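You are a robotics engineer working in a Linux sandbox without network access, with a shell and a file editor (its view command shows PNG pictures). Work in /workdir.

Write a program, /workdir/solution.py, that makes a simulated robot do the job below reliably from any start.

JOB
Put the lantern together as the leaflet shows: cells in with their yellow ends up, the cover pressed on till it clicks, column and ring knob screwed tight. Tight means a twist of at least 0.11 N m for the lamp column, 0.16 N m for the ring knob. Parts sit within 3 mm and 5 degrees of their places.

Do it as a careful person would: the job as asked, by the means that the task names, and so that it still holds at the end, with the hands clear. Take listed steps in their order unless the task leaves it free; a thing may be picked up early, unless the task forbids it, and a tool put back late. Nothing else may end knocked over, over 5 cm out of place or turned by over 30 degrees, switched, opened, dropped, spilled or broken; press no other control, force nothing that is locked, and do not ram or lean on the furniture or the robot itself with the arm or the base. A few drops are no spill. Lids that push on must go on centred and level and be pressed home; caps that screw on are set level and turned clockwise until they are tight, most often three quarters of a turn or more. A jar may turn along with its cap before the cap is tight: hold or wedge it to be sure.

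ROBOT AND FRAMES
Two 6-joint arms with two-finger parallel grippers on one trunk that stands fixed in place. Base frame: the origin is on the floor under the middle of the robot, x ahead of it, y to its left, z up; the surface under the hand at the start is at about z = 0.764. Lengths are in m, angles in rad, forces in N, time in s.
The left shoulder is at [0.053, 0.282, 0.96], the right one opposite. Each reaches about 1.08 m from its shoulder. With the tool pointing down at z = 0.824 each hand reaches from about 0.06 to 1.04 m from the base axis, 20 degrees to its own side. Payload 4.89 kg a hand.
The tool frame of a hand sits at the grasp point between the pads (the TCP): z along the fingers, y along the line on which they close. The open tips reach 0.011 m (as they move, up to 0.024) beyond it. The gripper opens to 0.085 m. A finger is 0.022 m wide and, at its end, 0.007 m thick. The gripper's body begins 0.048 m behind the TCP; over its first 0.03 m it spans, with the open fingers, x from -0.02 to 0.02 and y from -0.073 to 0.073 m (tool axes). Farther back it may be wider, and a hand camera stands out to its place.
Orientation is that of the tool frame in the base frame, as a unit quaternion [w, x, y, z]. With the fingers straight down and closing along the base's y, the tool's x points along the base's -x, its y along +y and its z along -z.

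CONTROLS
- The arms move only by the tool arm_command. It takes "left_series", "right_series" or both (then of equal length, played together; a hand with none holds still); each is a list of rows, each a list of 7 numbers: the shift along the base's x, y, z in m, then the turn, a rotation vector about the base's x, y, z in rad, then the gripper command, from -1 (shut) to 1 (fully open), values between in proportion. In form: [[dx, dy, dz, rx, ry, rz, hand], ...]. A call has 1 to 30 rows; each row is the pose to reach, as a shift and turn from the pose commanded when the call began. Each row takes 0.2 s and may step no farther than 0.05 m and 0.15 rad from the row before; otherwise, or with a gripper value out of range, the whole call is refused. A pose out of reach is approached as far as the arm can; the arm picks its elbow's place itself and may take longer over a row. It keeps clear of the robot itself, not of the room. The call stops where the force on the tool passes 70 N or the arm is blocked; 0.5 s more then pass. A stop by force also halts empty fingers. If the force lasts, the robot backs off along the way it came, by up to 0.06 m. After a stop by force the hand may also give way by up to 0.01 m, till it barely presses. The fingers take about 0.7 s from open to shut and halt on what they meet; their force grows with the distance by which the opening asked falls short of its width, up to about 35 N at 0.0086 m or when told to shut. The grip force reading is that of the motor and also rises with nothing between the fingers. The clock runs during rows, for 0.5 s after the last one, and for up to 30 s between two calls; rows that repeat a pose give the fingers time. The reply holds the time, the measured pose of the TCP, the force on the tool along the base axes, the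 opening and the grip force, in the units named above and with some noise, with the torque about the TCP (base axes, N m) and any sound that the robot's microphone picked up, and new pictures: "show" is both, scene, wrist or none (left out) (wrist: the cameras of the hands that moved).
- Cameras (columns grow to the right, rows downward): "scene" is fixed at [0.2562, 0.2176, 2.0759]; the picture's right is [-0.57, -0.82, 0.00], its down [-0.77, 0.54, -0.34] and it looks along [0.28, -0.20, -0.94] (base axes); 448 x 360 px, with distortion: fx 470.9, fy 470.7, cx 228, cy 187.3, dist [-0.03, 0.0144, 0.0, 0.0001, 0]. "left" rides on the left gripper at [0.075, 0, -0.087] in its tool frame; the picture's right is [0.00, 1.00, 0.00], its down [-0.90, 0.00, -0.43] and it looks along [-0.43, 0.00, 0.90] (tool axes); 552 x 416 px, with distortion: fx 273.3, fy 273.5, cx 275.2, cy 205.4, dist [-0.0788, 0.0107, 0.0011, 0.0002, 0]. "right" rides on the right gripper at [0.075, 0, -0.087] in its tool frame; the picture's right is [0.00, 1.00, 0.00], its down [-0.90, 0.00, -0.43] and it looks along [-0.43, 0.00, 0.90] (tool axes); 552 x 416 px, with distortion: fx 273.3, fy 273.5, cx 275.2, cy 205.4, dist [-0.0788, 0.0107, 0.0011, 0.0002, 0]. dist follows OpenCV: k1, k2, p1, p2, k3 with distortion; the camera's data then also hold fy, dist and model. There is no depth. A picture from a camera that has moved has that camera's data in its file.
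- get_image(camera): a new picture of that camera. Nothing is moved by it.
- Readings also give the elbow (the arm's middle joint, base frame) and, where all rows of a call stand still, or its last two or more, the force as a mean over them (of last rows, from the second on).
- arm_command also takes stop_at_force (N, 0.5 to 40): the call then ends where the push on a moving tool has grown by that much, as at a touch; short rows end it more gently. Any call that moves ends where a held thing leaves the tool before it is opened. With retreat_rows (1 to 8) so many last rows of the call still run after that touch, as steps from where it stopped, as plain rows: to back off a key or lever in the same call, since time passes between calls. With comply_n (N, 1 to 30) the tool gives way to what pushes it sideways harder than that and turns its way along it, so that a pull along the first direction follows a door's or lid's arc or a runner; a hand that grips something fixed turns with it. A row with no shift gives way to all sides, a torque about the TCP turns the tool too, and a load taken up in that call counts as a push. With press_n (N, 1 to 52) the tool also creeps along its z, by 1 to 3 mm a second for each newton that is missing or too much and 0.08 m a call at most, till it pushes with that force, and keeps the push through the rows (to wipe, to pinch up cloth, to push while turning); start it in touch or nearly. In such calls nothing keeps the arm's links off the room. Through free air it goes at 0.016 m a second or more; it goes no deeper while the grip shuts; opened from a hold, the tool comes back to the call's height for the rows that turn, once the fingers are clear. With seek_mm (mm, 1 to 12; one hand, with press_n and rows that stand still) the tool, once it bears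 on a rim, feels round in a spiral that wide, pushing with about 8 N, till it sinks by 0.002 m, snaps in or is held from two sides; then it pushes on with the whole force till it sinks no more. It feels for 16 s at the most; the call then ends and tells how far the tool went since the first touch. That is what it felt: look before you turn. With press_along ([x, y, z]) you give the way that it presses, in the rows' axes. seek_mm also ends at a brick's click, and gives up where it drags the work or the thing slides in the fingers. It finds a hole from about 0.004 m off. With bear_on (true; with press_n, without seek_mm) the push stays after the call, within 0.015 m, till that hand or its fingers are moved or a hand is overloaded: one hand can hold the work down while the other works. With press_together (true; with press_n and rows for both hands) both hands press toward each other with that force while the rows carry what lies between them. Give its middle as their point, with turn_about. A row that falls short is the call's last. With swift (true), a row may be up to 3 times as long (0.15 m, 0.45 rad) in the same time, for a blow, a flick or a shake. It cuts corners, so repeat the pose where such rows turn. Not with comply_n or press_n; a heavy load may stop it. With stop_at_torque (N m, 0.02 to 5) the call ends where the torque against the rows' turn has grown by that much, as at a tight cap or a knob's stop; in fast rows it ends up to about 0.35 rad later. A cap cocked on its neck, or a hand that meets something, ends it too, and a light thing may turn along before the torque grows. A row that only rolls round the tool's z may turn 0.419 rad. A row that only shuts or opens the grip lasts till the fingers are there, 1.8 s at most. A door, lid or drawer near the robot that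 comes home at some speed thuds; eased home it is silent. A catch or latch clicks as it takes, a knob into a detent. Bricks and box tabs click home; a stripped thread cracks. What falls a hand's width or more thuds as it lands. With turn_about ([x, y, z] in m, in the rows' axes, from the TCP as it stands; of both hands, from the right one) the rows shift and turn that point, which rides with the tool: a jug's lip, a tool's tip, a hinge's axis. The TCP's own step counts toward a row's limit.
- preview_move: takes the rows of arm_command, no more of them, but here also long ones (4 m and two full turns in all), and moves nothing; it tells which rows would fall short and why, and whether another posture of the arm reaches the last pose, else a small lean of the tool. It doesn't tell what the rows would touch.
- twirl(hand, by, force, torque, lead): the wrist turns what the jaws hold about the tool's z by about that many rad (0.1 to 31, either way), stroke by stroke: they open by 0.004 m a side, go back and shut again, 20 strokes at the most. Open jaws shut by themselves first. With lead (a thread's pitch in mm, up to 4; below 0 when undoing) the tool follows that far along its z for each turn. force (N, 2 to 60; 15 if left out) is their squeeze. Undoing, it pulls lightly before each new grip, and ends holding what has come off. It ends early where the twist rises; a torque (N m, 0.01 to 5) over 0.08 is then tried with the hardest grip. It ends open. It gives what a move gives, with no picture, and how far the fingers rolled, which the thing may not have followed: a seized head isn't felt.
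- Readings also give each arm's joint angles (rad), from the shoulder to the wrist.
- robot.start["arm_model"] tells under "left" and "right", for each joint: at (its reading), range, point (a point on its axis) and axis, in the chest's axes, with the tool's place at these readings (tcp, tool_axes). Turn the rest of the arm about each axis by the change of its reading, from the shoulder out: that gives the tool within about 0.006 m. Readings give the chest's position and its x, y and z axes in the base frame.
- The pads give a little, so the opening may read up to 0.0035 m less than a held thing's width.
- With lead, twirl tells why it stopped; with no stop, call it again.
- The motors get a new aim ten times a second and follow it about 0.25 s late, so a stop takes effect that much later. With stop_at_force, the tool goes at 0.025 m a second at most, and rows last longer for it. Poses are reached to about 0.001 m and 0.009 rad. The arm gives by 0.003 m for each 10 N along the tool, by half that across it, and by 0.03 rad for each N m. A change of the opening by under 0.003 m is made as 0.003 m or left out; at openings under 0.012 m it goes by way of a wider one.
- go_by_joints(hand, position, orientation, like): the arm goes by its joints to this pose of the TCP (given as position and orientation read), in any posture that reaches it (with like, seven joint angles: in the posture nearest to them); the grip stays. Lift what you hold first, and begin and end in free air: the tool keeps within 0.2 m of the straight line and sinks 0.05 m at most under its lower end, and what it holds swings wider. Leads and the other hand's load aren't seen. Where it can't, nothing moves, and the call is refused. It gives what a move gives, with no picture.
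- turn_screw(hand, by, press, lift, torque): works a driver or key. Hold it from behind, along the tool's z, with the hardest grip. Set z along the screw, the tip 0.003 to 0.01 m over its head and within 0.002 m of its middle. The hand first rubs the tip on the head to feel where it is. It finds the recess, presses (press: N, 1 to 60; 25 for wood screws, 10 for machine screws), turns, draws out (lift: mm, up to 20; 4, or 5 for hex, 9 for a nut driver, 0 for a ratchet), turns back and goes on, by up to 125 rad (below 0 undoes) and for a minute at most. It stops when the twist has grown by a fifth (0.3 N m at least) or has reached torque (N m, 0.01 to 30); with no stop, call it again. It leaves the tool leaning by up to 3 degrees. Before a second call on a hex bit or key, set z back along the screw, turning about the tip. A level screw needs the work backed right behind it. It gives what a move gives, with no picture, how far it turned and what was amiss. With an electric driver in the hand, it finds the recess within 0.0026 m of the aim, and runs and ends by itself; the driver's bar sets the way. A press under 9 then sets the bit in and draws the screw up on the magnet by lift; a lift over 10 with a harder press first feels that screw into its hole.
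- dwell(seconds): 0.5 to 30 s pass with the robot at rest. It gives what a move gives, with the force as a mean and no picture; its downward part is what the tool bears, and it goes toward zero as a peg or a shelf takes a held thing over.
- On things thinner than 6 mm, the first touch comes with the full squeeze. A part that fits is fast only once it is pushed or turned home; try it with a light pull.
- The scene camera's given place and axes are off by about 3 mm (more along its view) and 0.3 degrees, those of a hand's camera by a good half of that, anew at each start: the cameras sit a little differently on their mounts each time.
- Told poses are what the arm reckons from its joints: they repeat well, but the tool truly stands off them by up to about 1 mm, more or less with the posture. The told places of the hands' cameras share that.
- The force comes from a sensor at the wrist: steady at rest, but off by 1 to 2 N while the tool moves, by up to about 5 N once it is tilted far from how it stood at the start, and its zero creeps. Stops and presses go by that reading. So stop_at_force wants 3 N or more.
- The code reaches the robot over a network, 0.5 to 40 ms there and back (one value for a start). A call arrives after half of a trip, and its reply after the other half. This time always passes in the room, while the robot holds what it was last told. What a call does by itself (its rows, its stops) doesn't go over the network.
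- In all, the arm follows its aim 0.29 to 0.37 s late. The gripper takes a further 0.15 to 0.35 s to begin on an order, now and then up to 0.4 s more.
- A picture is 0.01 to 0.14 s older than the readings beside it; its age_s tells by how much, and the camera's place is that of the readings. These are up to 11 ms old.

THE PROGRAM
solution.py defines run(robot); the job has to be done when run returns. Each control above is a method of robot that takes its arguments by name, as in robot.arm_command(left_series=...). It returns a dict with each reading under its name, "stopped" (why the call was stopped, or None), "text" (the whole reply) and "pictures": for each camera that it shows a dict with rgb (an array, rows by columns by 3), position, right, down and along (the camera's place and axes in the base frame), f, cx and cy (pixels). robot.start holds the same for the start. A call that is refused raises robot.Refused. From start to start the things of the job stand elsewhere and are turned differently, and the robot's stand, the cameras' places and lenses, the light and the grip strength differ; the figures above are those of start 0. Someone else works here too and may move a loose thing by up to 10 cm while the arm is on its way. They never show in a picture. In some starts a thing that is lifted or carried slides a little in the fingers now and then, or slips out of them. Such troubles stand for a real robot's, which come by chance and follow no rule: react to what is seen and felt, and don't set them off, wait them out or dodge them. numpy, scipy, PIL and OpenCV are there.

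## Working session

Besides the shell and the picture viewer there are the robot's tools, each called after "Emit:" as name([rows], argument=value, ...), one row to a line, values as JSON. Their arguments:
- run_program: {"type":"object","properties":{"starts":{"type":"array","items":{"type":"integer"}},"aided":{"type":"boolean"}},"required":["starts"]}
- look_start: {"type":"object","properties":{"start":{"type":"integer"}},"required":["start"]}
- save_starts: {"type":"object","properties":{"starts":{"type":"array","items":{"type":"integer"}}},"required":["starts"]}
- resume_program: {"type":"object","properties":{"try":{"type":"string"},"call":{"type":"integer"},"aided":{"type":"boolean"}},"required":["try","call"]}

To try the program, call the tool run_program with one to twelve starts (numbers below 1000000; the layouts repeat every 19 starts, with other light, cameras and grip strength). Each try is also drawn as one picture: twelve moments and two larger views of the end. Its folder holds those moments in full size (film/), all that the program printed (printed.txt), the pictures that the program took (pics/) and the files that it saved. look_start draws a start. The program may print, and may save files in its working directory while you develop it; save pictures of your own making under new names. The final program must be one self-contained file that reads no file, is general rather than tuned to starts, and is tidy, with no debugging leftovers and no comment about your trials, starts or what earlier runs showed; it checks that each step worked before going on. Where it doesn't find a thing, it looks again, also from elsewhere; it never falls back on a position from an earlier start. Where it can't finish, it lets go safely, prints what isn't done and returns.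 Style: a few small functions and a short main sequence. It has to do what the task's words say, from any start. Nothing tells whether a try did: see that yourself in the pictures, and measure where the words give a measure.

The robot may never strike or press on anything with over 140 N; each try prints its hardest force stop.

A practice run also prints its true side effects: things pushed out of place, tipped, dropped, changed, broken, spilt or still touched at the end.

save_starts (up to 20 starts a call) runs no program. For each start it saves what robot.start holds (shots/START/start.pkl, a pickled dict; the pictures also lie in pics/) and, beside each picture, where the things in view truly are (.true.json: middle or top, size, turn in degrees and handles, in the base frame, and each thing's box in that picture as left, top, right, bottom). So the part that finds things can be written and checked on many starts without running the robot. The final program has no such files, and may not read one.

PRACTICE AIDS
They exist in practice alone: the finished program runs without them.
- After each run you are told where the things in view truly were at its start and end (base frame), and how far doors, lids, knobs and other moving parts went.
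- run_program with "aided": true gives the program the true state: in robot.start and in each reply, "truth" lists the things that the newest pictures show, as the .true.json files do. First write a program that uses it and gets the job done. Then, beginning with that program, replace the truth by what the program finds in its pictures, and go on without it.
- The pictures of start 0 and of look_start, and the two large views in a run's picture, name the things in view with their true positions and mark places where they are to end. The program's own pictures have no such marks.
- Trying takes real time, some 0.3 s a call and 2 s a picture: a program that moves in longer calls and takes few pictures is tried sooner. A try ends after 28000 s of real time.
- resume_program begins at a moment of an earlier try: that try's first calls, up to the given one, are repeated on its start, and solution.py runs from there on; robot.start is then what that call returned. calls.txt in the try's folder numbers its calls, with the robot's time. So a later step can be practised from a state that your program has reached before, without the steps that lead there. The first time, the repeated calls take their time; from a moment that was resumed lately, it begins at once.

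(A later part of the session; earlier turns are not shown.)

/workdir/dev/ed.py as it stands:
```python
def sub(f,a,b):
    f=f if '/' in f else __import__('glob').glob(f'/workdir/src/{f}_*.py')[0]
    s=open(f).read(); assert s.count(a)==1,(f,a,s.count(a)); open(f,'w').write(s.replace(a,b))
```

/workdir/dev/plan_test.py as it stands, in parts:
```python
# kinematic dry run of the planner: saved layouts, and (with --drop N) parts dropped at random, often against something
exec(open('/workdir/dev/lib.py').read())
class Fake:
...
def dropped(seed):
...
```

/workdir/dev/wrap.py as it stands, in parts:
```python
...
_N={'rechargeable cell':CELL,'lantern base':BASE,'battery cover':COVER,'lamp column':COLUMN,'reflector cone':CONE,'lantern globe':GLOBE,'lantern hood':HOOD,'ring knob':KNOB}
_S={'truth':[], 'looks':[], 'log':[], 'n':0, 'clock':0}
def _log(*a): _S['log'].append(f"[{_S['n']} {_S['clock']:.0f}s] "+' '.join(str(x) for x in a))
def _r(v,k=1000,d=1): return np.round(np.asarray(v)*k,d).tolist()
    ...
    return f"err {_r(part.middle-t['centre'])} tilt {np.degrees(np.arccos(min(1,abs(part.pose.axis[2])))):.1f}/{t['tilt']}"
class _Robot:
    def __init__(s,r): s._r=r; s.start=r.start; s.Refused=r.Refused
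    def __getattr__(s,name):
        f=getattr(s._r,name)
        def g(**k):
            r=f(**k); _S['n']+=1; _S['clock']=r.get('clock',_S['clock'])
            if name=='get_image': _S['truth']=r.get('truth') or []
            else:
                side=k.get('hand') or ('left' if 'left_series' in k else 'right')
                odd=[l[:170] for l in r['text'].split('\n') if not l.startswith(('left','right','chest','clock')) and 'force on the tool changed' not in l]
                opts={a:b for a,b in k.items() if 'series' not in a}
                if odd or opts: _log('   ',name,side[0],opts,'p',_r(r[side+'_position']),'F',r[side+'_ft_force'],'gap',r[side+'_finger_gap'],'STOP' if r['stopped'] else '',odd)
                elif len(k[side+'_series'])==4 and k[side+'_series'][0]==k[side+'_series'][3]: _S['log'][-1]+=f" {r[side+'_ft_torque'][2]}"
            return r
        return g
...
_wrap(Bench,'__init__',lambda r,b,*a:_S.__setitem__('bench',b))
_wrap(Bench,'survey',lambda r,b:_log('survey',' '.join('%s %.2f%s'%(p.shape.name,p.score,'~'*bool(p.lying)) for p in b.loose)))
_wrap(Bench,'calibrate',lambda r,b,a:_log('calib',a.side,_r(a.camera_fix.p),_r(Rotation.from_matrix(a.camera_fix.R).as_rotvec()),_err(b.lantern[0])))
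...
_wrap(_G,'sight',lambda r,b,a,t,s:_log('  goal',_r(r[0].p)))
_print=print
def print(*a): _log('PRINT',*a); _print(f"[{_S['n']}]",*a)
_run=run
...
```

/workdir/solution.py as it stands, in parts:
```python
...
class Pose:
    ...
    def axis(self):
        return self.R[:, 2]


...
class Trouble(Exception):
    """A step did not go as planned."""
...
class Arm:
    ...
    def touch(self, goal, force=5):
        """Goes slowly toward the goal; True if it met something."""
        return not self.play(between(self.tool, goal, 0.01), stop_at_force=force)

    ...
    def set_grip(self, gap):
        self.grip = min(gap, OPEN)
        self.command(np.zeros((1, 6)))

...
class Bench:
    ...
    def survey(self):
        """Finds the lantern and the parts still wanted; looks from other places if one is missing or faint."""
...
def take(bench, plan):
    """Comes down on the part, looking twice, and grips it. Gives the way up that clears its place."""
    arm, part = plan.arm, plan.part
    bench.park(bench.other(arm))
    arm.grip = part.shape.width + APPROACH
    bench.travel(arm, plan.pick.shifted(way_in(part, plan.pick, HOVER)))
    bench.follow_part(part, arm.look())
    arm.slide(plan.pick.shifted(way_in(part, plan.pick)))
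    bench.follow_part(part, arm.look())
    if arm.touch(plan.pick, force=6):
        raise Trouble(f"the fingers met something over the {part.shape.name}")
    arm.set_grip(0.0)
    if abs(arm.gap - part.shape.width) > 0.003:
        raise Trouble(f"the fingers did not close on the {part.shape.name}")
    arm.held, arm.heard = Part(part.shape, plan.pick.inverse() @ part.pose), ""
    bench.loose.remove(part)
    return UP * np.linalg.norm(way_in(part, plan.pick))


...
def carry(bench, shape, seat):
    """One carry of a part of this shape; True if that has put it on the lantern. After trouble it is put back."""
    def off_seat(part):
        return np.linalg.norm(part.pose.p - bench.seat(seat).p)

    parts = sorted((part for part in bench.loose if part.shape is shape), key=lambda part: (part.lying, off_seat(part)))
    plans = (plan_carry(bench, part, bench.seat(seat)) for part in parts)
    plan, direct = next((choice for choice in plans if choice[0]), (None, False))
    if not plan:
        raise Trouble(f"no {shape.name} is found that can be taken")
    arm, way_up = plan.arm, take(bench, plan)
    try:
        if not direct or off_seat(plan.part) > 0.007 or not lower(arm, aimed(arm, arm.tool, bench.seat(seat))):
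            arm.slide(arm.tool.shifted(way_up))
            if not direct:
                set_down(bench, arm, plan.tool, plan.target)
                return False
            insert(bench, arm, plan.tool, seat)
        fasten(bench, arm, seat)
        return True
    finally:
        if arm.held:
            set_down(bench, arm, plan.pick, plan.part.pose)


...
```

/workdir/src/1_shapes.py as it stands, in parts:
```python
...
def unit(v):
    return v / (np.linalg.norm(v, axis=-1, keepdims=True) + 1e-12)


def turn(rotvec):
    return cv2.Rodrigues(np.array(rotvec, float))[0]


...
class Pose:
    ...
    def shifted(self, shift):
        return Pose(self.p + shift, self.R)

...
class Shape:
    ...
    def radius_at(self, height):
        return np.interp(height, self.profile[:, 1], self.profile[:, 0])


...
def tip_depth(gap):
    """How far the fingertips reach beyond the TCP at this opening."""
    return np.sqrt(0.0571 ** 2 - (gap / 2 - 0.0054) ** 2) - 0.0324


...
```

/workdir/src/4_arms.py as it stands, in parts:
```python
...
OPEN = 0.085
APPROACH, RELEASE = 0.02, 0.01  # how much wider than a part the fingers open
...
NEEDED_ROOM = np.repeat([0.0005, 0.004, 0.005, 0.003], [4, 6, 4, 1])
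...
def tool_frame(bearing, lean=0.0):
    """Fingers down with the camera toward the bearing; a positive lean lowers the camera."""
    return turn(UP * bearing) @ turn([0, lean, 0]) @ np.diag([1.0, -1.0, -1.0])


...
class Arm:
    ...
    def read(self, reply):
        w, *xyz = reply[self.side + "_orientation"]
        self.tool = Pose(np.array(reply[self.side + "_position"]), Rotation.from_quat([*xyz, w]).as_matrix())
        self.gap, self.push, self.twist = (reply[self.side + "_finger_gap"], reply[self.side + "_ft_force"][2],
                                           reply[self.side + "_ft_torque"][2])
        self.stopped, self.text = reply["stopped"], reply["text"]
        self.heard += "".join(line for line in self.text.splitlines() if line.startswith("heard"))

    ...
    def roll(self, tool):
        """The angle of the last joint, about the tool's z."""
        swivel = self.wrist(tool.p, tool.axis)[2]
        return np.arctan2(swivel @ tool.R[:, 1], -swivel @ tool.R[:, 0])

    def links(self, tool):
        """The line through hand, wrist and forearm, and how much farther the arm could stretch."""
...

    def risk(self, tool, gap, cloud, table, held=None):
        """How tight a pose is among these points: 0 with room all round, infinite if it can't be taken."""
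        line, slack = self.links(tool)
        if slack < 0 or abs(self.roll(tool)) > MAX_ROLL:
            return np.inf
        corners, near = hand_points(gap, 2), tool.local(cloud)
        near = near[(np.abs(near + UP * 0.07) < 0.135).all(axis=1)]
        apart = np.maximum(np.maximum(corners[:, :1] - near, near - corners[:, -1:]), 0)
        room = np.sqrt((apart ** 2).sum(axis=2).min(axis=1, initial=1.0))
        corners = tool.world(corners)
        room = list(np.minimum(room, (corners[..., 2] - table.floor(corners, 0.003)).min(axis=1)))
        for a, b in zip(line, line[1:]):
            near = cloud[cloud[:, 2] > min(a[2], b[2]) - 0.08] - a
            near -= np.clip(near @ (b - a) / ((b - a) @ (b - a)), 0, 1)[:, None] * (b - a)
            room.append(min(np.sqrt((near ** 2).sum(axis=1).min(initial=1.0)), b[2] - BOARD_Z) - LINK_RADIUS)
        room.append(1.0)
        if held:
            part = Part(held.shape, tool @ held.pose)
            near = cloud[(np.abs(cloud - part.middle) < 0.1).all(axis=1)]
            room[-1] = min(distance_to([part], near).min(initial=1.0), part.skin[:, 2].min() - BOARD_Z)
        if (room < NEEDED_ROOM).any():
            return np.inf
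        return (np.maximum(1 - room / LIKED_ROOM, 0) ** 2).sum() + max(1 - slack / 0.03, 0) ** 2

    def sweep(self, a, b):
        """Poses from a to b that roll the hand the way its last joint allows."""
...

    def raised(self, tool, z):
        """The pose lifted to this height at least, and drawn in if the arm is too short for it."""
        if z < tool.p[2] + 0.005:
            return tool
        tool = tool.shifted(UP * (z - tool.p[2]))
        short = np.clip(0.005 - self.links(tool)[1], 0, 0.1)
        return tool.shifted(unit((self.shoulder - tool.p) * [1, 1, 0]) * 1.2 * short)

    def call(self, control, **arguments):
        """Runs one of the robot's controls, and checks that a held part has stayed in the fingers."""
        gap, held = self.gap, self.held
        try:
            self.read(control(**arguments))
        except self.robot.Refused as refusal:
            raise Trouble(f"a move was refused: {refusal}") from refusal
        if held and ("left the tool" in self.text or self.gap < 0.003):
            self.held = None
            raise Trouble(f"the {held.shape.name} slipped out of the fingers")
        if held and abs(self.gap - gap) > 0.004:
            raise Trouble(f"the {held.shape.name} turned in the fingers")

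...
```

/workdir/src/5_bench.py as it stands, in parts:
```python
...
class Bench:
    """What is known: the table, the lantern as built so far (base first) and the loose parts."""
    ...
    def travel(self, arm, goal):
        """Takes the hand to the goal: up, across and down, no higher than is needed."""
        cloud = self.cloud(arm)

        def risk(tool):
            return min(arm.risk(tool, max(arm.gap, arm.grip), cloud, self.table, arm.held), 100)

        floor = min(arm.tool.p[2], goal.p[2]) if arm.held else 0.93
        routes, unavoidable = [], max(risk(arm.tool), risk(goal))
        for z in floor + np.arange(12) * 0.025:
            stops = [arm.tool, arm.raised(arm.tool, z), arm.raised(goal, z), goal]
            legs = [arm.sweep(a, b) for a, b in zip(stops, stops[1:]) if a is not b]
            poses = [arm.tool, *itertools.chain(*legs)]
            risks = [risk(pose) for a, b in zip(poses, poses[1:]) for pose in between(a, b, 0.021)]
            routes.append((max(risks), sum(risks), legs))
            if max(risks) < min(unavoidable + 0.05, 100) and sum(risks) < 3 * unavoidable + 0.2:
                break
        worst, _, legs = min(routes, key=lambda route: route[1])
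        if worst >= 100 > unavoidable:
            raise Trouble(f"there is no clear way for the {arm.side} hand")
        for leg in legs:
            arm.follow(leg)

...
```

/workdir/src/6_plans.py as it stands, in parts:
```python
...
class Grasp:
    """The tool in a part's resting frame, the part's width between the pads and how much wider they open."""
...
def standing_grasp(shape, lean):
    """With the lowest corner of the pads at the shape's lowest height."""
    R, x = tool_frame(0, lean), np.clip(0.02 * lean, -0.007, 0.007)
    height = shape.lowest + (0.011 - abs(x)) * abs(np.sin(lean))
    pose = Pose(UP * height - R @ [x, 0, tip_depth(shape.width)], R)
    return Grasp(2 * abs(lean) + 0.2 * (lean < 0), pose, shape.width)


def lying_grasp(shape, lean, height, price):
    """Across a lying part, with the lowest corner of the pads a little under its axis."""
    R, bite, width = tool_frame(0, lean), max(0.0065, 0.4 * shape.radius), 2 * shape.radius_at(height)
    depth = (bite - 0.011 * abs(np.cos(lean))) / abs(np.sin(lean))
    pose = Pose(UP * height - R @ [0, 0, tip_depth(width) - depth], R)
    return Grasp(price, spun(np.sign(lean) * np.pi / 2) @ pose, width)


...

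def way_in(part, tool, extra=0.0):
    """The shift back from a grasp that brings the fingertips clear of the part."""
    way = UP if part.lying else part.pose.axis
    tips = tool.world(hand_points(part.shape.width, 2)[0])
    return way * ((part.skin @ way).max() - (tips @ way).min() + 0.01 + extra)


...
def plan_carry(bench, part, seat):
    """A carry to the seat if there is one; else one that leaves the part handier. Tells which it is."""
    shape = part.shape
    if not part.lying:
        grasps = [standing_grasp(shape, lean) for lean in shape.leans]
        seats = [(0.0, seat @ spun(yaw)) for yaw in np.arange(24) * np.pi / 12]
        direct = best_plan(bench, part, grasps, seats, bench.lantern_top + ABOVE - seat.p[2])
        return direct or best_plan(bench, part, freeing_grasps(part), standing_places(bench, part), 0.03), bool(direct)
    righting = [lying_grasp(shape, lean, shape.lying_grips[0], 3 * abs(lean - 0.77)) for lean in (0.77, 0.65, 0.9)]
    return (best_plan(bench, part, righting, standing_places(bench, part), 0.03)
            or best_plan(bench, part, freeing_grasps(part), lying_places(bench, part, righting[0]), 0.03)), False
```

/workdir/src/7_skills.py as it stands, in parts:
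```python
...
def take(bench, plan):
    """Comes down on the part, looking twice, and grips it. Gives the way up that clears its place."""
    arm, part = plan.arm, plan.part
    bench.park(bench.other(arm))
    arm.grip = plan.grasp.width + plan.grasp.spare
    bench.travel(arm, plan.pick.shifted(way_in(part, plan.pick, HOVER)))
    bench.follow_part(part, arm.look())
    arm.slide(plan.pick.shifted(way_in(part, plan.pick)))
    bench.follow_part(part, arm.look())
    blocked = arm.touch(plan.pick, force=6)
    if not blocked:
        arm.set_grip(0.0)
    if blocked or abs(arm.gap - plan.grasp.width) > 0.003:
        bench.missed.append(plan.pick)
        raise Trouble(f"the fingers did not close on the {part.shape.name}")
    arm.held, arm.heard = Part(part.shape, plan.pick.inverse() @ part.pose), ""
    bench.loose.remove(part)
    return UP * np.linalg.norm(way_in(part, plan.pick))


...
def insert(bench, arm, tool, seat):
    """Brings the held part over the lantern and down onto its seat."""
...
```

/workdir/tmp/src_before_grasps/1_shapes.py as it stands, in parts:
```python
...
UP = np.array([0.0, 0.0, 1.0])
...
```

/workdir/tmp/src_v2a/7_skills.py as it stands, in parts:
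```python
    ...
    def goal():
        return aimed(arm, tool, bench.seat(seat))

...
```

```bash
cd /workdir && python - <<'E'
import sys; sys.path.insert(0,'/workdir/dev')
from ed import sub
s=open('src/6_plans.py').read()
a=s.index('def lying_grasp'); b=s.index('def way_in')
s=s[:a]+'''def lying_grasp(shape, bearing, lean, spot, width, price):
    """Round a spot in a lying part, with the pads a little under it. At bearing 0 they close on its ends."""
    R, bite = turn([-np.pi / 2, 0, 0]) @ tool_frame(bearing, lean), max(0.0065, 0.4 * shape.radius)
    depth = (bite - 0.011 * abs(np.sin(lean))) / np.cos(lean)
    return Grasp(price, Pose(spot - R @ [0, 0, tip_depth(width) - depth], R), width)


def righting_grasps(shape):
    """Slanting grasps of a lying part, with which the hand slants as much once the part stands."""
    return [lying_grasp(shape, np.pi / 2, -0.8 + off, UP * shape.lying_grips[0], shape.width, 3 * abs(off))
            for off in (0, -0.12, 0.13)]


def freeing_grasps(part):
    """Grasps that only serve to move a part to a better place, also from close beside other things."""
    shape = part.shape
    holds = [(np.pi / 2, UP * height, 2 * shape.radius_at(height), 0.5 * k) for k, height in enumerate(shape.lying_grips)]
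    if shape.length + APPROACH < OPEN:
        holds += [(0, np.array([x, 0, shape.length / 2]), shape.length, 1.5 + 50 * abs(x)) for x in (0, 0.006, -0.006)]
    leans = (0, 0.35, -0.35, 0.7, -0.7)
    if part.lying:
        grasps = [lying_grasp(shape, bearing + back, lean, spot, width, price + 2 * abs(lean))
                  for (bearing, spot, width, price), back, lean in itertools.product(holds, (0, np.pi), leans)]
    else:
        grasps = [standing_grasp(shape, lean) for lean in leans]
    return grasps + [replace(grasp, price=grasp.price + 1, spare=0.008) for grasp in grasps]


'''+s[b:]
open('src/6_plans.py','w').write(s)
sub('6','''    righting = [lying_grasp(shape, lean, shape.lying_grips[0], 3 * abs(lean - 0.77)) for lean in (0.77, 0.65, 0.9)]
''','''    righting = righting_grasps(shape)
''')
sub('5','''            return min(arm.risk(tool, max(arm.gap, arm.grip), cloud, self.table, arm.held), 100)
''','''            rising = np.linalg.norm((tool.p - arm.tool.p)[:2]) < 0.001
            return min(arm.risk(tool, max(arm.gap, arm.grip), cloud, self.table, None if rising else arm.held), 100)
''')
E
OMP_NUM_THREADS=1 timeout 570 python dev/plan_test.py --drop 0 400 > tmp/drop.txt; wc -l tmp/drop.txt; grep -c "\[[0-9]*+" tmp/drop.txt; grep "NOPLAN\|TROUBLE\|LOOP" tmp/drop.txt
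```

```text
400 tmp/drop.txt
26
38 L4 cone at [0.053 0.036] yaw 3.3 gap 2 conL:2.4 TROUBLE there is no clear way for the left hand 1s
118 L7 knob~ at [0.059 0.033] yaw 0.2 gap 5 NOPLAN knob 1s
169 L17 cone at [ 0.043 -0.051] yaw 1.3 gap 3 conR:2.5 TROUBLE there is no clear way for the right hand 2s
179 L18 knob~ at [ 0.08  -0.064] yaw 0.9 gap 49 kno~R:1.7 TROUBLE there is no clear way for the right hand 2s
206 L10 knob at [0.113 0.016] yaw 0.7 gap 63 kno~R:3.7 TROUBLE there is no clear way for the right hand 3s
336 L7 knob~ at [0.065 0.002] yaw 3.2 gap 6 NOPLAN knob 1s
```

```bash
cd /workdir && cat > tmp/t2.py <<'E'
__name__='x'
exec(open('/workdir/dev/plan_test.py').read())
old=Bench.travel
def travel(self,arm,goal):
    try: old(self,arm,goal)
    except Trouble:
        cloud=self.cloud(arm); g=max(arm.gap,arm.grip)
        print('from',np.round(arm.tool.p,3),np.round(arm.tool.axis,2),'roll %.2f'%arm.roll(arm.tool),'to',np.round(goal.p,3),np.round(goal.axis,2),'roll %.2f'%arm.roll(goal),'held',arm.held and arm.held.shape.name, 'base',self.lantern[0].pose.p)
        floor=min(arm.tool.p[2],goal.p[2]) if arm.held else .93
        for z in floor+np.arange(12)*.025:
            stops=[arm.tool,arm.raised(arm.tool,z),arm.raised(goal,z),goal]
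            legs=[arm.sweep(a,b) for a,b in zip(stops,stops[1:]) if a is not b]
            print(round(z,3),' | '.join(''.join('X' if arm.risk(p,g,cloud,self.table)==np.inf else 'h' if arm.risk(p,g,cloud,self.table,arm.held)==np.inf else '.' for p in l) for l in legs), np.round(stops[1].p-arm.tool.p,3))
        raise
Bench.travel=travel
for s in map(int,sys.argv[1:]): print(dropped(s))
E
OMP_NUM_THREADS=1 python tmp/t2.py 38 169 179 206
```

```text
from [0.801 0.013 0.824] [-0.38 -0.52 -0.76] roll 2.14 to [ 0.724 -0.03   1.009] [ 0.64 -0.   -0.76] roll -0.42 held cone base [ 0.733 -0.03   0.772]
0.824 hXXXXXXXXXhhXXXXXXXXXXXXXXXhhhhhhhh. [0. 0. 0.]
0.849 h | hXhhhhh.....XXXXXXXXXXXXXXXhhhhhhh.. [0.    0.    0.025]
0.874 hh | ............XXXXXXXXXXXXXXhhhhhhhh.. [0.   0.   0.05]
0.899 h. | ............XXXXXXXXXXXXXXhhhhhhhh.. [0.    0.    0.075]
0.924 h.. | ..............XXXXXXXXXXXXhhhhhhhh.. [0.  0.  0.1]
0.949 h... | ...............XXXXXXXXXXXhhhhhhh... [0.    0.    0.125]
0.974 h... | ...................XXXXXXXXhhhhhh.... [-0.003  0.002  0.15 ]
0.999 h.... | ......................hhhhhhh........ [-0.011  0.006  0.175]
1.024 h..... | ..................................... | . [-0.02   0.011  0.2  ]
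1.049 h..... | ..................................... | .. [-0.029  0.016  0.225]
1.074 h...... | ..................................... | .. [-0.039  0.022  0.25 ]
1.099 h....... | ..................................... | ... [-0.05   0.027  0.275]
38 L4 cone at [0.053 0.036] yaw 3.3 gap 2 conL:2.4 TROUBLE there is no clear way for the left hand 2s
from [ 0.743 -0.036  0.824] [-0.55  0.34 -0.76] roll -2.52 to [0.674 0.02  1.009] [ 0.64 -0.   -0.76] roll 0.44 held cone base [0.683 0.02  0.772]
0.824 hhhhhhhhhhhhhh....XXXXXXXXXXXXXXhhhhhhh.. [0. 0. 0.]
0.849 . | hhhhhhhhh........XXXXXXXXXXXXXXhhhhhhhh.. [0.    0.    0.025]
0.874 .. | ...................XXXXXXXXXXXXhhhhhhhh.. [0.   0.   0.05]
0.899 .. | ...................XXXXXXXXXXXXhhhhhhhh.. [0.    0.    0.075]
0.924 ... | .....................XXXXXXXXXXhhhhhhhh.. [0.  0.  0.1]
0.949 .... | ......................XXXXXXXXXhhhhhhh... [-0.001 -0.     0.125]
0.974 h... | ......................XXXXXXXXXhhhhhh.... [-0.008 -0.005  0.15 ]
0.999 h.... | ..........................hhhhhhhhh...... [-0.017 -0.01   0.175]
1.024 h..... | ......................................... | . [-0.026 -0.015  0.2  ]
1.049 h..... | ......................................... | .. [-0.036 -0.02   0.225]
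1.074 h...... | ......................................... | .. [-0.046 -0.026  0.25 ]
1.099 h....... | ......................................... | ... [-0.057 -0.032  0.275]
169 L17 cone at [ 0.043 -0.051] yaw 1.3 gap 3 conR:2.5 TROUBLE there is no clear way for the right hand 2s
from [ 0.4  -0.46  1.08] [ 0.  0. -1.] roll -0.52 to [ 0.867 -0.157  0.879] [-0.15  0.12 -0.98] roll -0.79 held None base [ 0.783 -0.08   0.772]
0.93 ............... | .. [0. 0. 0.]
0.955 ............... | .. [0. 0. 0.]
0.98 ............... | ... [0. 0. 0.]
1.005 .............. | .... [0. 0. 0.]
1.03 .............. | .... [0. 0. 0.]
1.055 .............. | ..... [0. 0. 0.]
1.08 .............. | ...... [0. 0. 0.]
1.105 . | .............. | ....... [0.    0.    0.025]
1.13 .. | ............. | ....... [0.   0.   0.05]
1.155 .. | ............. | ........ [0.    0.    0.075]
1.18 ... | ............. | ......... [0.  0.  0.1]
1.205 .... | ............X | ......... [0.    0.    0.125]
179 L18 knob~ at [ 0.08  -0.064] yaw 0.9 gap 49 kno~R:1.7 TROUBLE there is no clear way for the right hand 2s
from [ 0.906 -0.015  0.852] [ 0.13  0.32 -0.94] roll -0.94 to [ 0.661 -0.009  0.827] [ 0.3   0.17 -0.94] roll -0.11 held knob base [ 0.783 -0.03   0.772]
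0.827 XXXXXXXXX.. [0. 0. 0.]
0.852 XXXXXXXX... | . [0. 0. 0.]
0.877 . | XXXXXXXX... | .. [0.    0.    0.025]
0.902 .. | XXXXXXXXX.. | .. [0.   0.   0.05]
0.927 .. | .XXXXXXX... | ... [0.    0.    0.075]
0.952 ... | ..XXXXXX... | .... [0.  0.  0.1]
0.977 .... | ...hhXX.... | .... [0.    0.    0.125]
1.002 .... | ........... | ..... [-0.003 -0.001  0.15 ]
1.027 ..... | ........... | ...... [-0.012 -0.006  0.175]
1.052 X..... | ........... | ...... [-0.021 -0.01   0.2  ]
1.077 X..... | ........... | ....... [-0.031 -0.015  0.225]
1.102 X...... | ........... | ........ [-0.042 -0.02   0.25 ]
206 L10 knob at [0.113 0.016] yaw 0.7 gap 63 kno~R:3.7 TROUBLE there is no clear way for the right hand 4s
```

```bash
cd /workdir && python - <<'E'
import sys; sys.path.insert(0,'/workdir/dev')
from ed import sub
s=open('src/4_arms.py').read()
a=s.index('    def raised'); b=s.index('    def call')
s=s[:a]+'''    def climb(self, tool, z):
        """Poses from this one straight up to a height, drawn in where the arm is too short for that."""
        poses = [tool]
        while poses[-1].p[2] < z - 0.005:
            pose = poses[-1].shifted(UP * min(z - poses[-1].p[2], 0.035))
            short = np.clip(0.005 - self.links(pose)[1], 0, 0.02)
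            poses.append(pose.shifted(unit((self.shoulder - pose.p) * [1, 1, 0]) * 1.2 * short))
        return poses

'''+s[b:]
open('src/4_arms.py','w').write(s)
sub('4','def risk(self, tool, gap, cloud, table, held=None):','def risk(self, tool, gap, cloud, table, held=None, needed=NEEDED_ROOM):')
sub('4','if (room < NEEDED_ROOM).any():','if (room < needed).any():')
sub('5','''        cloud = self.cloud(arm)

        def risk(tool):
            rising = np.linalg.norm((tool.p - arm.tool.p)[:2]) < 0.001
            return min(arm.risk(tool, max(arm.gap, arm.grip), cloud, self.table, None if rising else arm.held), 100)
''','''        cloud, gap = self.cloud(arm), max(arm.gap, arm.grip)

        def risk(tool):
            held = arm.held if np.linalg.norm((tool.p - arm.tool.p)[:2]) > 0.001 else None
            return min(arm.risk(tool, gap, cloud, self.table, held, NEEDED_ROOM / 3), 100)
''')
sub('5','''            stops = [arm.tool, arm.raised(arm.tool, z), arm.raised(goal, z), goal]
            legs = [arm.sweep(a, b) for a, b in zip(stops, stops[1:]) if a is not b]
''','''            up, down = arm.climb(arm.tool, z), arm.climb(goal, z)[::-1]
            legs = [leg for leg in (up[1:], arm.sweep(up[-1], down[0]), down[1:]) if leg]
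''')
E
OMP_NUM_THREADS=1 timeout 570 python dev/plan_test.py --drop 0 400 > tmp/drop.txt; wc -l tmp/drop.txt; grep -c "\[[0-9]*+" tmp/drop.txt; grep "NOPLAN\|TROUBLE\|LOOP" tmp/drop.txt
```

```text
400 tmp/drop.txt
26
118 L7 knob~ at [0.059 0.033] yaw 0.2 gap 5 NOPLAN knob 1s
336 L7 knob~ at [0.065 0.002] yaw 3.2 gap 6 NOPLAN knob 1s
350 L6 knob~ at [0.11  0.049] yaw 4.5 gap 67 kno~R:3.0 TROUBLE there is no clear way for the right hand 1s
```

```bash
cd /workdir && python - <<'E'
s=open('tmp/t2.py').read()
s=s.replace("""            stops=[arm.tool,arm.raised(arm.tool,z),arm.raised(goal,z),goal]
            legs=[arm.sweep(a,b) for a,b in zip(stops,stops[1:]) if a is not b]
""","""            up,down=arm.climb(arm.tool,z),arm.climb(goal,z)[::-1]; stops=[0,up[-1]]
            legs=[l for l in (up[1:],arm.sweep(up[-1],down[0]),down[1:]) if l]
""")
open('tmp/t2.py','w').write(s)
E
OMP_NUM_THREADS=1 python tmp/t2.py 350;  OMP_NUM_THREADS=1 timeout 550 python dev/plan_test.py $(seq 0 18)
```

```text
from [ 0.4  -0.46  1.08] [ 0.  0. -1.] roll -0.52 to [0.855 0.011 0.886] [ 0.02  0.8  -0.59] roll 2.08 held None base [ 0.733 -0.03   0.772]
0.93 ..............................XXXXXX. | XX [0. 0. 0.]
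0.955 ..................................... | XX [0. 0. 0.]
0.98 ..................................... | .XX [0. 0. 0.]
1.005 ..................................... | ..XX [0. 0. 0.]
1.03 ..................................... | ..XX [0. 0. 0.]
1.055 ..................................... | ...XX [0. 0. 0.]
1.08 ..................................... | ....XX [0. 0. 0.]
1.105 . | ..................................... | .....XX [0.    0.    0.025]
1.13 .. | ..................................... | .....XX [0.   0.   0.05]
1.155 ... | ..................................... | ......XX [0.    0.    0.075]
1.18 ... | ..................................... | .......XX [0.  0.  0.1]
1.205 .... | ..................................... | .......XX [0.    0.    0.125]
350 L6 knob~ at [0.11  0.049] yaw 4.5 gap 67 kno~R:3.0 TROUBLE there is no clear way for the right hand 2s
0  celL:0.7 cel~R:1.1 celL:0.7 cel~L:1.1 celR:0.7 covL:0.4 colR:0.4 conR:2.2 gloR:0.7 hooR:0.3 kno~R:3.0 knoR:0.6 4s
1  celL:0.8 celL:0.7 celL:0.8 covL:0.4 colR:0.5 conR:2.3 gloR:1.1/0.25 hooL:0.4 kno~R:2.1 knoL:0.7 3s
2  celL:0.8 celR:0.7 celL:0.8 covR:1.0/0.25 colR:0.4 conR:2.1 gloR:0.7 hooR:0.4 kno~L:1.5 knoR:0.6 3s
3  celL:0.7 celL:0.7 cel~L:1.3 celR:0.8 covL:0.4 colR:0.4 conR:2.4 gloR:0.6 hooR:0.3 kno~L:2.4 knoR:0.6 4s
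4  celR:0.7 celR:0.7 celR:0.8 covL:0.4 colR:0.4 conR:2.3 gloR:0.7 hooR:0.3 kno~R:1.6 kno~R:1.1 knoR:0.6 6s
5  celL:0.7 celL:0.7 celR:0.7 covL:0.4 colR:0.4 conR:2.2 gloR:0.7 hooR:0.3 kno~L:3.2 knoR:0.6 4s
6  celL:0.8 celR:0.7 celL:0.7 covL:0.4 colR:0.4 conR:2.3 gloR:0.7 hooR:0.4 kno~L:1.5 knoR:0.6 3s
7  celL:0.7 celL:0.7 cel~L:1.3 celR:0.8 covL:0.4 colR:0.5 conR:2.3 gloR:1.1/0.25 hooR:0.6 kno~L:0.8 kno~L:1.1 knoL:0.6 4s
8  celR:0.7 celL:0.7 cel~L:1.2 celL:0.7 covL:0.4 colR:0.4 conR:2.2 gloR:0.7 hooR:0.3 kno~L:1.5 knoL:0.6 4s
9  celL:0.7 celL:0.8 celL:0.7 covL:0.4 colR:1.6 conR:2.3 gloR:1.1/0.25 hooL:0.6 kno~R:1.5 kno~R:1.5 knoL:0.6 6s
10  celL:0.8 celL:0.7 celL:0.8 covL:1.0/0.25 colR:0.4 conR:2.3 gloR:0.6 hooR:0.4 kno~R:3.0 knoR:0.7 4s
11  celL:0.6 celL:0.7 cel~L:1.0 celL:0.7 covL:0.4 colR:0.4 conR:2.2 gloR:0.7 hooR:0.3 kno~R:2.2[44+20] kno~R:1.5 knoR:0.6 5s
12  celL:0.7 cel~L:1.2 celL:0.7 cel~R:1.3 celL:0.7 covL:0.4 colR:0.4 conR:2.3 gloR:0.7 hooR:0.3 kno~L:2.8 knoL:0.6 4s
13  celR:0.8 celL:0.7 celL:0.8 covL:1.0/0.25 colR:0.4 conR:2.1 gloR:1.8/0.65 hooR:0.3 kno~R:0.9 kno~R:1.1 knoR:0.7 5s
14  celL:0.7 celL:0.8 cel~L:1.2 celL:0.8 covL:0.4 colR:1.5 conR:2.2 gloL:0.7 hooR:0.9/0.25 kno~R:1.5 kno~R:1.5 knoL:0.6 5s
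15  celL:0.7 celL:0.7 cel~L:1.1 celR:0.8 covL:0.4 colR:0.4 conR:2.2 gloR:0.6 hooR:0.4 kno~L:1.1 kno~R:1.2 knoR:0.6 5s
16  celL:0.7 celL:0.7 cel~R:1.1 celR:0.7 covL:0.4 colR:0.4 conR:2.4 gloR:0.6 hooR:0.3 kno~R:1.3 knoL:0.6 4s
17  celL:0.7 celL:0.7 celL:0.7 covL:0.4 colR:0.4 conR:2.3 gloR:0.7 hooR:0.3 kno~R:1.7 knoR:0.6 4s
18  celL:1.2 celR:0.8 celR:0.8 covL:0.6 colR:0.4 conR:2.2 gloR:1.1/0.25 hooR:0.3 kno~R:2.1 knoR:0.7 5s
```

```bash
cd /workdir && python - <<'E'
import sys; sys.path.insert(0,'/workdir/dev')
from ed import sub
sub('7','''    arm.grip = plan.grasp.width + plan.grasp.spare
''','''    arm.set_grip(plan.grasp.width + plan.grasp.spare)
''')
sub('7','''    blocked = arm.touch(plan.pick, force=6)
    if not blocked:
        arm.set_grip(0.0)
    if blocked or abs(arm.gap - plan.grasp.width) > 0.003:
        bench.missed.append(plan.pick)
        raise''','''    if arm.touch(plan.pick, force=6):
        raise Trouble(f"the fingers met something over the {part.shape.name}")
    arm.set_grip(0.0)
    if abs(arm.gap - plan.grasp.width) > 0.003:
        raise''')
sub('7','''    arm, way_up = plan.arm, take(bench, plan)
    try:
''','''    try:
        arm, way_up = plan.arm, take(bench, plan)
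    except Trouble:
        bench.missed.append(plan.pick)
        raise
    try:
''')
W='/workdir/dev/wrap.py'
sub(W,'''            r=f(**k); _S['n']+=1;''','''            r=_drop(f,k) if name=='arm_command' and _DROP and len(k)==1 else f(**k); _S['n']+=1;''')
sub(W,'''class _Robot:''','''_DROP=0.0; _rng=np.random.default_rng()
def _drop(f,k):
    (key,rows),=k.items(); arm=_S['bench'].arms[key[0]=='r']
    if not arm.held or arm.grip>0 or not np.any(np.array(rows)[:,:6]): return f(**k)
    if _S.get('held') is not arm.held: _S['held']=arm.held; _S['left']=int(_rng.integers(0,_rng.choice([8,16,30]))) if _rng.random()<_DROP else 1e9
    n=_S['left']; _S['left']-=len(rows)
    if n>=len(rows): return f(**k)
    rows=[r[:6]+[2*min(arm.gap+.008,OPEN)/OPEN-1] if i>=n else r for i,r in enumerate((rows+rows[-1:]*3)[:min(n+3,30)])]
    f(**{key:rows}); r=dict(f(**{key:[[0.]*6+[-1.]]})); _S['n']+=1
    r['text']+='\\nINDUCED: left the tool'; r['stopped']='induced'; return r
def _unfound(b):
    T={}
    for l in _S['looks'][-8:]:
        for t in l['truth']:
            if t['name'] in _N: T[t['name'],tuple(np.round(t['centre'],3))]=t
    miss=[t for t in T.values() if not any(p.shape is _N[t['name']] and np.linalg.norm(p.middle-t['centre'])<.006 and abs(np.degrees(np.arccos(min(1,p.pose.axis[2])))-t['tilt'])<8 for p in b.lantern+b.loose)]
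    return ''.join(f" UNFOUND {_N[t['name']].name} {_r(t['centre'],1,3)} tilt {t['tilt']}" for t in miss)
class _Robot:''')
sub(W,'''for p in b.loose)))''','''for p in b.loose),_unfound(b)))''')
sub(W,'''_print=print
def print(*a): _log('PRINT',*a); _print(f"[{_S['n']}]",*a)''','''_print=print
def print(*a): _log('PRINT',*a); _S['said']=a if 'Trouble' in a[0] else _print(f"[{_S['n']}]",*a)''')
E
cat > mk.sh <<'E'
#!/bin/sh
cd /workdir; if [ "$1" = final ]; then cat src/[0-9]*.py > solution.py; else cat src/[0-9]*.py dev/wrap.py | sed "s/^_DROP=0.0/_DROP=${1:-0.0}/" > solution.py; fi; python -m py_compile solution.py
E
cat > dev/sum.sh <<'E'
#!/bin/sh
for r in /workdir/runs/$1*; do echo "== $(basename $r)"; grep "PRINT\|UNFOUND" $r/log.txt | sed 's/ [0-9]*s\] PRINT Trouble with the [a-z]*: the / /; s/ [0-9]*s\] PRINT//; s/ [0-9]*s\] survey.* \(UNFOUND\)/ \1/; s/ out of the fingers//' | tr '\n' ' ' | cut -c1-${2:-700}; echo; done
E
chmod +x dev/sum.sh; ./mk.sh 0.4; grep -n "^_DROP" solution.py
```

```text
1458:_DROP=0.4; _rng=np.random.default_rng()
```

Emit:
run_program(starts=[30,24,26,27], aided=true)

```text
start 30: the program ran to its end; ended at 1088 s after 542 calls; force stops 0; side effects: none; picture: runs/024_start30/film.png
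truly, at the start (base frame, m): rechargeable cell middle [0.56, 0.326, 0.804], turned 56.0 degrees; rechargeable cell middle [0.594, 0.052, 0.804], turned -40.0 degrees; rechargeable cell middle [0.49, 0.162, 0.773], turned -88.0 degrees; reflector cone middle [0.561, -0.079, 0.781], turned 24.0 degrees; lantern globe middle [0.645, -0.045, 0.819], turned -153.0 degrees; lantern hood middle [0.589, -0.234, 0.784], turned 49.0 degrees; battery cover middle [0.704, 0.192, 0.802], turned -75.0 degrees; lamp column middle [0.763, -0.07, 0.829], turned -90.0 degrees; ring knob middle [0.813, -0.053, 0.786], turned -168.0 degrees; lantern base middle [0.683, 0.07, 0.796], turned -90.0 degrees; lantern parts board middle [0.693, 0.07, 0.776], turned -90.0 degrees; blue cloth middle [0.85, 0.545, 0.776], its own corners [[0.805, 0.593, 0.767], [0.801, 0.584, 0.773], [0.785, 0.574, 0.773], [0.803, 0.592, 0.785]], 29% lying open; lantern leaflet middle [0.978, 0.113, 0.897], turned -91.0 degrees
truly, at the end (base frame, m): rechargeable cell middle [0.558, 0.324, 0.804], turned 55.0 degrees; rechargeable cell middle [0.707, 0.07, 0.81], turned -36.0 degrees; rechargeable cell middle [0.49, 0.162, 0.773], turned -88.0 degrees; reflector cone middle [0.561, -0.079, 0.781], turned 24.0 degrees; lantern globe middle [0.645, -0.045, 0.819], turned -153.0 degrees; lantern hood middle [0.589, -0.235, 0.784], turned 49.0 degrees; battery cover middle [0.704, 0.192, 0.802], turned -75.0 degrees; lamp column middle [0.763, -0.07, 0.829], turned -90.0 degrees; ring knob middle [0.81, -0.053, 0.786], turned -167.0 degrees; right tool box catch middle [0.688, -0.577, 0.896], turned to 0.0 degrees (shut 0.0, open 100.0); yellow t-shirt middle [0.412, -0.7, 0.786], its own corners (two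 of the hem, then the upper outer ends) [[0.361, -0.723, 0.767], [0.416, -0.694, 0.766], [0.444, -0.762, 0.765], [0.368, -0.585, 0.765]], the middle of its top edge [0.457, -0.665, 0.766], 22% lying open
truly, parts that move: right tool box catch turns from 0 (shut) to 100 (open) degrees: 0 at the start, 0 to 0 on the way, 0 at the end; tool box lid turns from 0 (shut) to 105 (open) degrees: -0 at the start, -0 to -0 on the way, -0 at the end; left tool box catch turns from 0 (shut) to 100 (open) degrees: 0 at the start, 0 to 0 on the way, 0 at the end; spray bottle trigger turns from 0 (shut) to 20 (open) degrees: -0 at the start, -0 to -0 on the way, -0 at the end
[542] Not on the lantern: cell, cell, cell, cover, column, cone, globe, hood, knob.
calls 542 clock 1088 real 761 cpu 235

start 24: the program ran to its end; ended at 1056 s after 532 calls; force stops 0; side effects: none; picture: runs/024_start24/film.png
truly, at the start (base frame, m): rechargeable cell middle [0.72, 0.368, 0.804], turned -77.0 degrees; rechargeable cell middle [0.558, 0.054, 0.804], turned 32.0 degrees; rechargeable cell middle [0.52, 0.02, 0.804], turned -162.0 degrees; reflector cone middle [0.521, -0.046, 0.781], turned -12.0 degrees; lantern globe middle [0.68, -0.134, 0.819], turned 76.0 degrees; lantern hood middle [0.498, -0.195, 0.785], turned -91.0 degrees; battery cover middle [0.739, 0.215, 0.802], turned 142.0 degrees; lamp column middle [0.713, -0.07, 0.829], turned -90.0 degrees; ring knob middle [0.795, 0.085, 0.786], turned 178.0 degrees; lantern base middle [0.633, 0.07, 0.796], turned -90.0 degrees; lantern parts board middle [0.643, 0.07, 0.776], turned -90.0 degrees; blue cloth middle [0.8, 0.545, 0.776], its own corners [[0.755, 0.593, 0.767], [0.751, 0.584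, 0.773], [0.735, 0.574, 0.773], [0.753, 0.592, 0.785]], 29% lying open; rubber mallet middle [0.66, -0.4, 0.793], turned 6.0 degrees
truly, at the end (base frame, m): reflector cone middle [0.628, 0.07, 0.87], turned 180.0 degrees; lantern globe middle [0.68, -0.134, 0.819], turned 76.0 degrees; lantern hood middle [0.498, -0.195, 0.785], turned -91.0 degrees; battery cover middle [0.629, 0.07, 0.843], turned 142.0 degrees; lamp column middle [0.629, 0.07, 0.918], turned -71.0 degrees; ring knob middle [0.792, 0.086, 0.786], turned 178.0 degrees; right tool box catch middle [0.638, -0.577, 0.896], turned to 0.0 degrees (shut 0.0, open 100.0); yellow t-shirt middle [0.362, -0.7, 0.786], its own corners (two of the hem, then the upper outer ends) [[0.311, -0.723, 0.767], [0.366, -0.694, 0.766], [0.394, -0.762, 0.765], [0.318, -0.585, 0.765]], the middle of its top edge [0.407, -0.665, 0.766], 22% lying open; tool box lid middle [0.75, -0.687, 0.93], turned to -0.0 degrees (shut 0.0, open 105.0)
truly, parts that move: tool box lid turns from 0 (shut) to 105 (open) degrees: -0 at the start, -0 to -0 on the way, -0 at the end; right tool box catch turns from 0 (shut) to 100 (open) degrees: 0 at the start, 0 to 0 on the way, 0 at the end; left tool box catch turns from 0 (shut) to 100 (open) degrees: 0 at the start, 0 to 0 on the way, 0 at the end; spray bottle trigger turns from 0 (shut) to 20 (open) degrees: -0 at the start, -0 to -0 on the way, -0 at the end
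[532] Not on the lantern: cone, globe, hood, knob.
calls 532 clock 1056 real 644 cpu 170

start 26: the program ran to its end; ended at 718 s after 392 calls; force stops 0; side effects: ln globe on the floor; picture: runs/024_start26/film.png
truly, at the start (base frame, m): rechargeable cell middle [0.796, 0.364, 0.773], turned 0.0 degrees; rechargeable cell middle [0.681, 0.163, 0.804], turned 51.0 degrees; rechargeable cell middle [0.647, 0.201, 0.804], turned 20.0 degrees; reflector cone middle [0.691, -0.099, 0.781], turned -70.0 degrees; lantern globe middle [0.849, -0.198, 0.819], turned -56.0 degrees; lantern hood middle [0.701, -0.203, 0.785], turned -36.0 degrees; battery cover middle [0.894, 0.269, 0.802], turned -46.0 degrees; lamp column middle [0.863, -0.12, 0.829], turned -90.0 degrees; ring knob middle [0.851, 0.161, 0.786], turned 30.0 degrees; lantern base middle [0.783, 0.02, 0.796], turned -90.0 degrees; lantern parts board middle [0.793, 0.02, 0.776], turned -90.0 degrees
truly, at the end (base frame, m): reflector cone middle [0.783, 0.021, 0.87], turned -82.0 degrees; lantern hood middle [0.701, -0.203, 0.785], turned -36.0 degrees; battery cover middle [0.783, 0.02, 0.843], turned -61.0 degrees; lamp column middle [0.783, 0.02, 0.918], turned -119.0 degrees; ring knob middle [0.853, 0.163, 0.786], turned 30.0 degrees; yellow t-shirt middle [0.512, -0.75, 0.786], its own corners (two of the hem, then the upper outer ends) [[0.461, -0.773, 0.767], [0.516, -0.744, 0.766], [0.544, -0.812, 0.765], [0.468, -0.635, 0.765]], the middle of its top edge [0.557, -0.715, 0.766], 22% lying open
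truly, parts that move: right tool box catch turns from 0 (shut) to 100 (open) degrees: 0 at the start, 0 to 0 on the way, 0 at the end; tool box lid turns from 0 (shut) to 105 (open) degrees: -0 at the start, -0 to -0 on the way, -0 at the end; left tool box catch turns from 0 (shut) to 100 (open) degrees: 0 at the start, 0 to 0 on the way, 0 at the end
[392] Not on the lantern: globe, hood, knob.
calls 392 clock 718 real 442 cpu 76

start 27: the program ran to its end; ended at 748 s after 418 calls; force stops 0; side effects: none; picture: runs/024_start27/film.png
truly, at the start (base frame, m): rechargeable cell middle [0.605, 0.371, 0.773], turned 0.0 degrees; rechargeable cell middle [0.483, -0.02, 0.804], turned -155.0 degrees; rechargeable cell middle [0.527, 0.21, 0.804], turned -13.0 degrees; reflector cone middle [0.573, -0.075, 0.781], turned 139.0 degrees; lantern globe middle [0.796, -0.22, 0.819], turned -123.0 degrees; lantern hood middle [0.485, -0.232, 0.785], turned 33.0 degrees; battery cover middle [0.674, 0.135, 0.802], turned 81.0 degrees; lamp column middle [0.713, -0.12, 0.829], turned -90.0 degrees; ring knob middle [0.786, 0.234, 0.786], turned -151.0 degrees; lantern base middle [0.633, 0.02, 0.796], turned -90.0 degrees; blue cloth middle [0.8, 0.495, 0.776], its own corners [[0.755, 0.543, 0.767], [0.751, 0.534, 0.773], [0.735, 0.524, 0.773], [0.753, 0.542, 0.785]], 29% lying open; lantern parts board middle [0.643, 0.02, 0.776], turned -90.0 degrees; teal cloth middle [0.935, 0.488, 0.785], its own corners [[0.965, 0.506, 0.767], [1.0, 0.426, 0.776], [0.894, 0.369, 0.769], [0.901, 0.587, 0.77]], 30% lying open
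truly, at the end (base frame, m): reflector cone middle [0.573, -0.075, 0.781], turned 139.0 degrees; lantern globe middle [0.796, -0.22, 0.819], turned -123.0 degrees; lantern hood middle [0.485, -0.232, 0.785], turned 33.0 degrees; battery cover middle [0.634, 0.019, 0.843], turned 69.0 degrees; ring knob middle [0.784, 0.233, 0.786], turned -151.0 degrees; right tool box catch middle [0.638, -0.627, 0.896], turned to 0.0 degrees (shut 0.0, open 100.0); yellow t-shirt middle [0.362, -0.75, 0.786], its own corners (two of the hem, then the upper outer ends) [[0.311, -0.773, 0.767], [0.366, -0.744, 0.766], [0.394, -0.812, 0.765], [0.318, -0.635, 0.765]], the middle of its top edge [0.407, -0.715, 0.766], 22% lying open
truly, parts that move: right tool box catch turns from 0 (shut) to 100 (open) degrees: 0 at the start, 0 to 0 on the way, 0 at the end; spray bottle trigger turns from 0 (shut) to 20 (open) degrees: -0 at the start, -0 to -0 on the way, -0 at the end; left tool box catch turns from 0 (shut) to 100 (open) degrees: 0 at the start, 0 to 0 on the way, 0 at the end; tool box lid turns from 0 (shut) to 105 (open) degrees: -0 at the start, -0 to -0 on the way, -0 at the end
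[418] Not on the lantern: column, cone, globe, hood, knob.
calls 418 clock 748 real 497 cpu 149
```

```bash
cd /workdir && dev/sum.sh 024 1600
```

```text
== 024_start24
[149 column slipped. [219 cone slipped. [256 UNFOUND cone [0.419, -0.197, 0.773] tilt 180 [260 cone is no longer where it was. [298 UNFOUND cone [0.419, -0.197, 0.773] tilt 180 [302 cone is no longer where it was. [340 UNFOUND cone [0.419, -0.197, 0.773] tilt 180 [346 cone is no longer where it was. [384 UNFOUND cone [0.419, -0.197, 0.773] tilt 180 [391 cone is no longer where it was. [430 UNFOUND cone [0.419, -0.197, 0.773] tilt 180 [434 cone is no longer where it was. [473 UNFOUND cone [0.419, -0.197, 0.773] tilt 180 [495 cone is not seen on the lantern. [531 UNFOUND cone [0.628, 0.07, 0.87] tilt 180 [531 Trouble with the cone: no cone is found that can be taken. [532 Not on the lantern: cone, globe, hood, knob. 

== 024_start26
[183 cone is no longer where it was. [231 globe slipped. [280 globe slipped. [301 UNFOUND globe [-0.022, 0.578, 0.028] tilt 90 [301 Trouble with the globe: no globe is found that can be taken. [319 UNFOUND globe [-0.022, 0.578, 0.028] tilt 90 [319 Trouble with the globe: no globe is found that can be taken. [337 UNFOUND globe [-0.022, 0.578, 0.028] tilt 90 [337 Trouble with the globe: no globe is found that can be taken. [355 UNFOUND globe [-0.022, 0.578, 0.028] tilt 90 [355 Trouble with the globe: no globe is found that can be taken. [373 UNFOUND globe [-0.022, 0.578, 0.028] tilt 90 [373 Trouble with the globe: no globe is found that can be taken. [391 UNFOUND globe [-0.022, 0.578, 0.028] tilt 90 [391 Trouble with the globe: no globe is found that can be taken. [392 Not on the lantern: globe, hood, knob. 

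== 024_start27
[153 column slipped. [184 column slipped. [214 column slipped. [251 UNFOUND column [0.173, -0.137, 0.058] tilt 90 [257 column is no longer where it was. [292 UNFOUND column [0.173, -0.137, 0.058] tilt 90 [297 column is no longer where it was. [333 UNFOUND column [0.173, -0.137, 0.058] tilt 90 [338 column is no longer where it was. [374 UNFOUND column [0.173, -0.137, 0.058] tilt 90 [377 column is no longer where it was. [413 UNFOUND column [0.173, -0.137, 0.058] tilt 90 [417 column is no longer where it was. [418 Not on the lantern: column, cone, globe, hood, knob. 

== 024_start30
[52 cell slipped. [90 UNFOUND cell [0.707, 0.069, 0.81] tilt 0 [140 cell does not go onto its seat. [177 UNFOUND cell [0.707, 0.07, 0.81] tilt 0 [189 cell slipped. [226 UNFOUND cell [0.707, 0.07, 0.81] tilt 0 [237 cell slipped. [275 UNFOUND cell [0.707, 0.07, 0.81] tilt 0 [322 cell does not go onto its seat. [359 UNFOUND cell [0.707, 0.07, 0.81] tilt 0 [371 cell slipped. [409 UNFOUND cell [0.707, 0.07, 0.81] tilt 0 [454 cell does not go onto its seat. [491 UNFOUND cell [0.707, 0.07, 0.81] tilt 0 [539 cell does not go onto its seat. [542 Not on the lantern: cell, cell, cell, cover, column, cone, globe, hood, knob. 
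```

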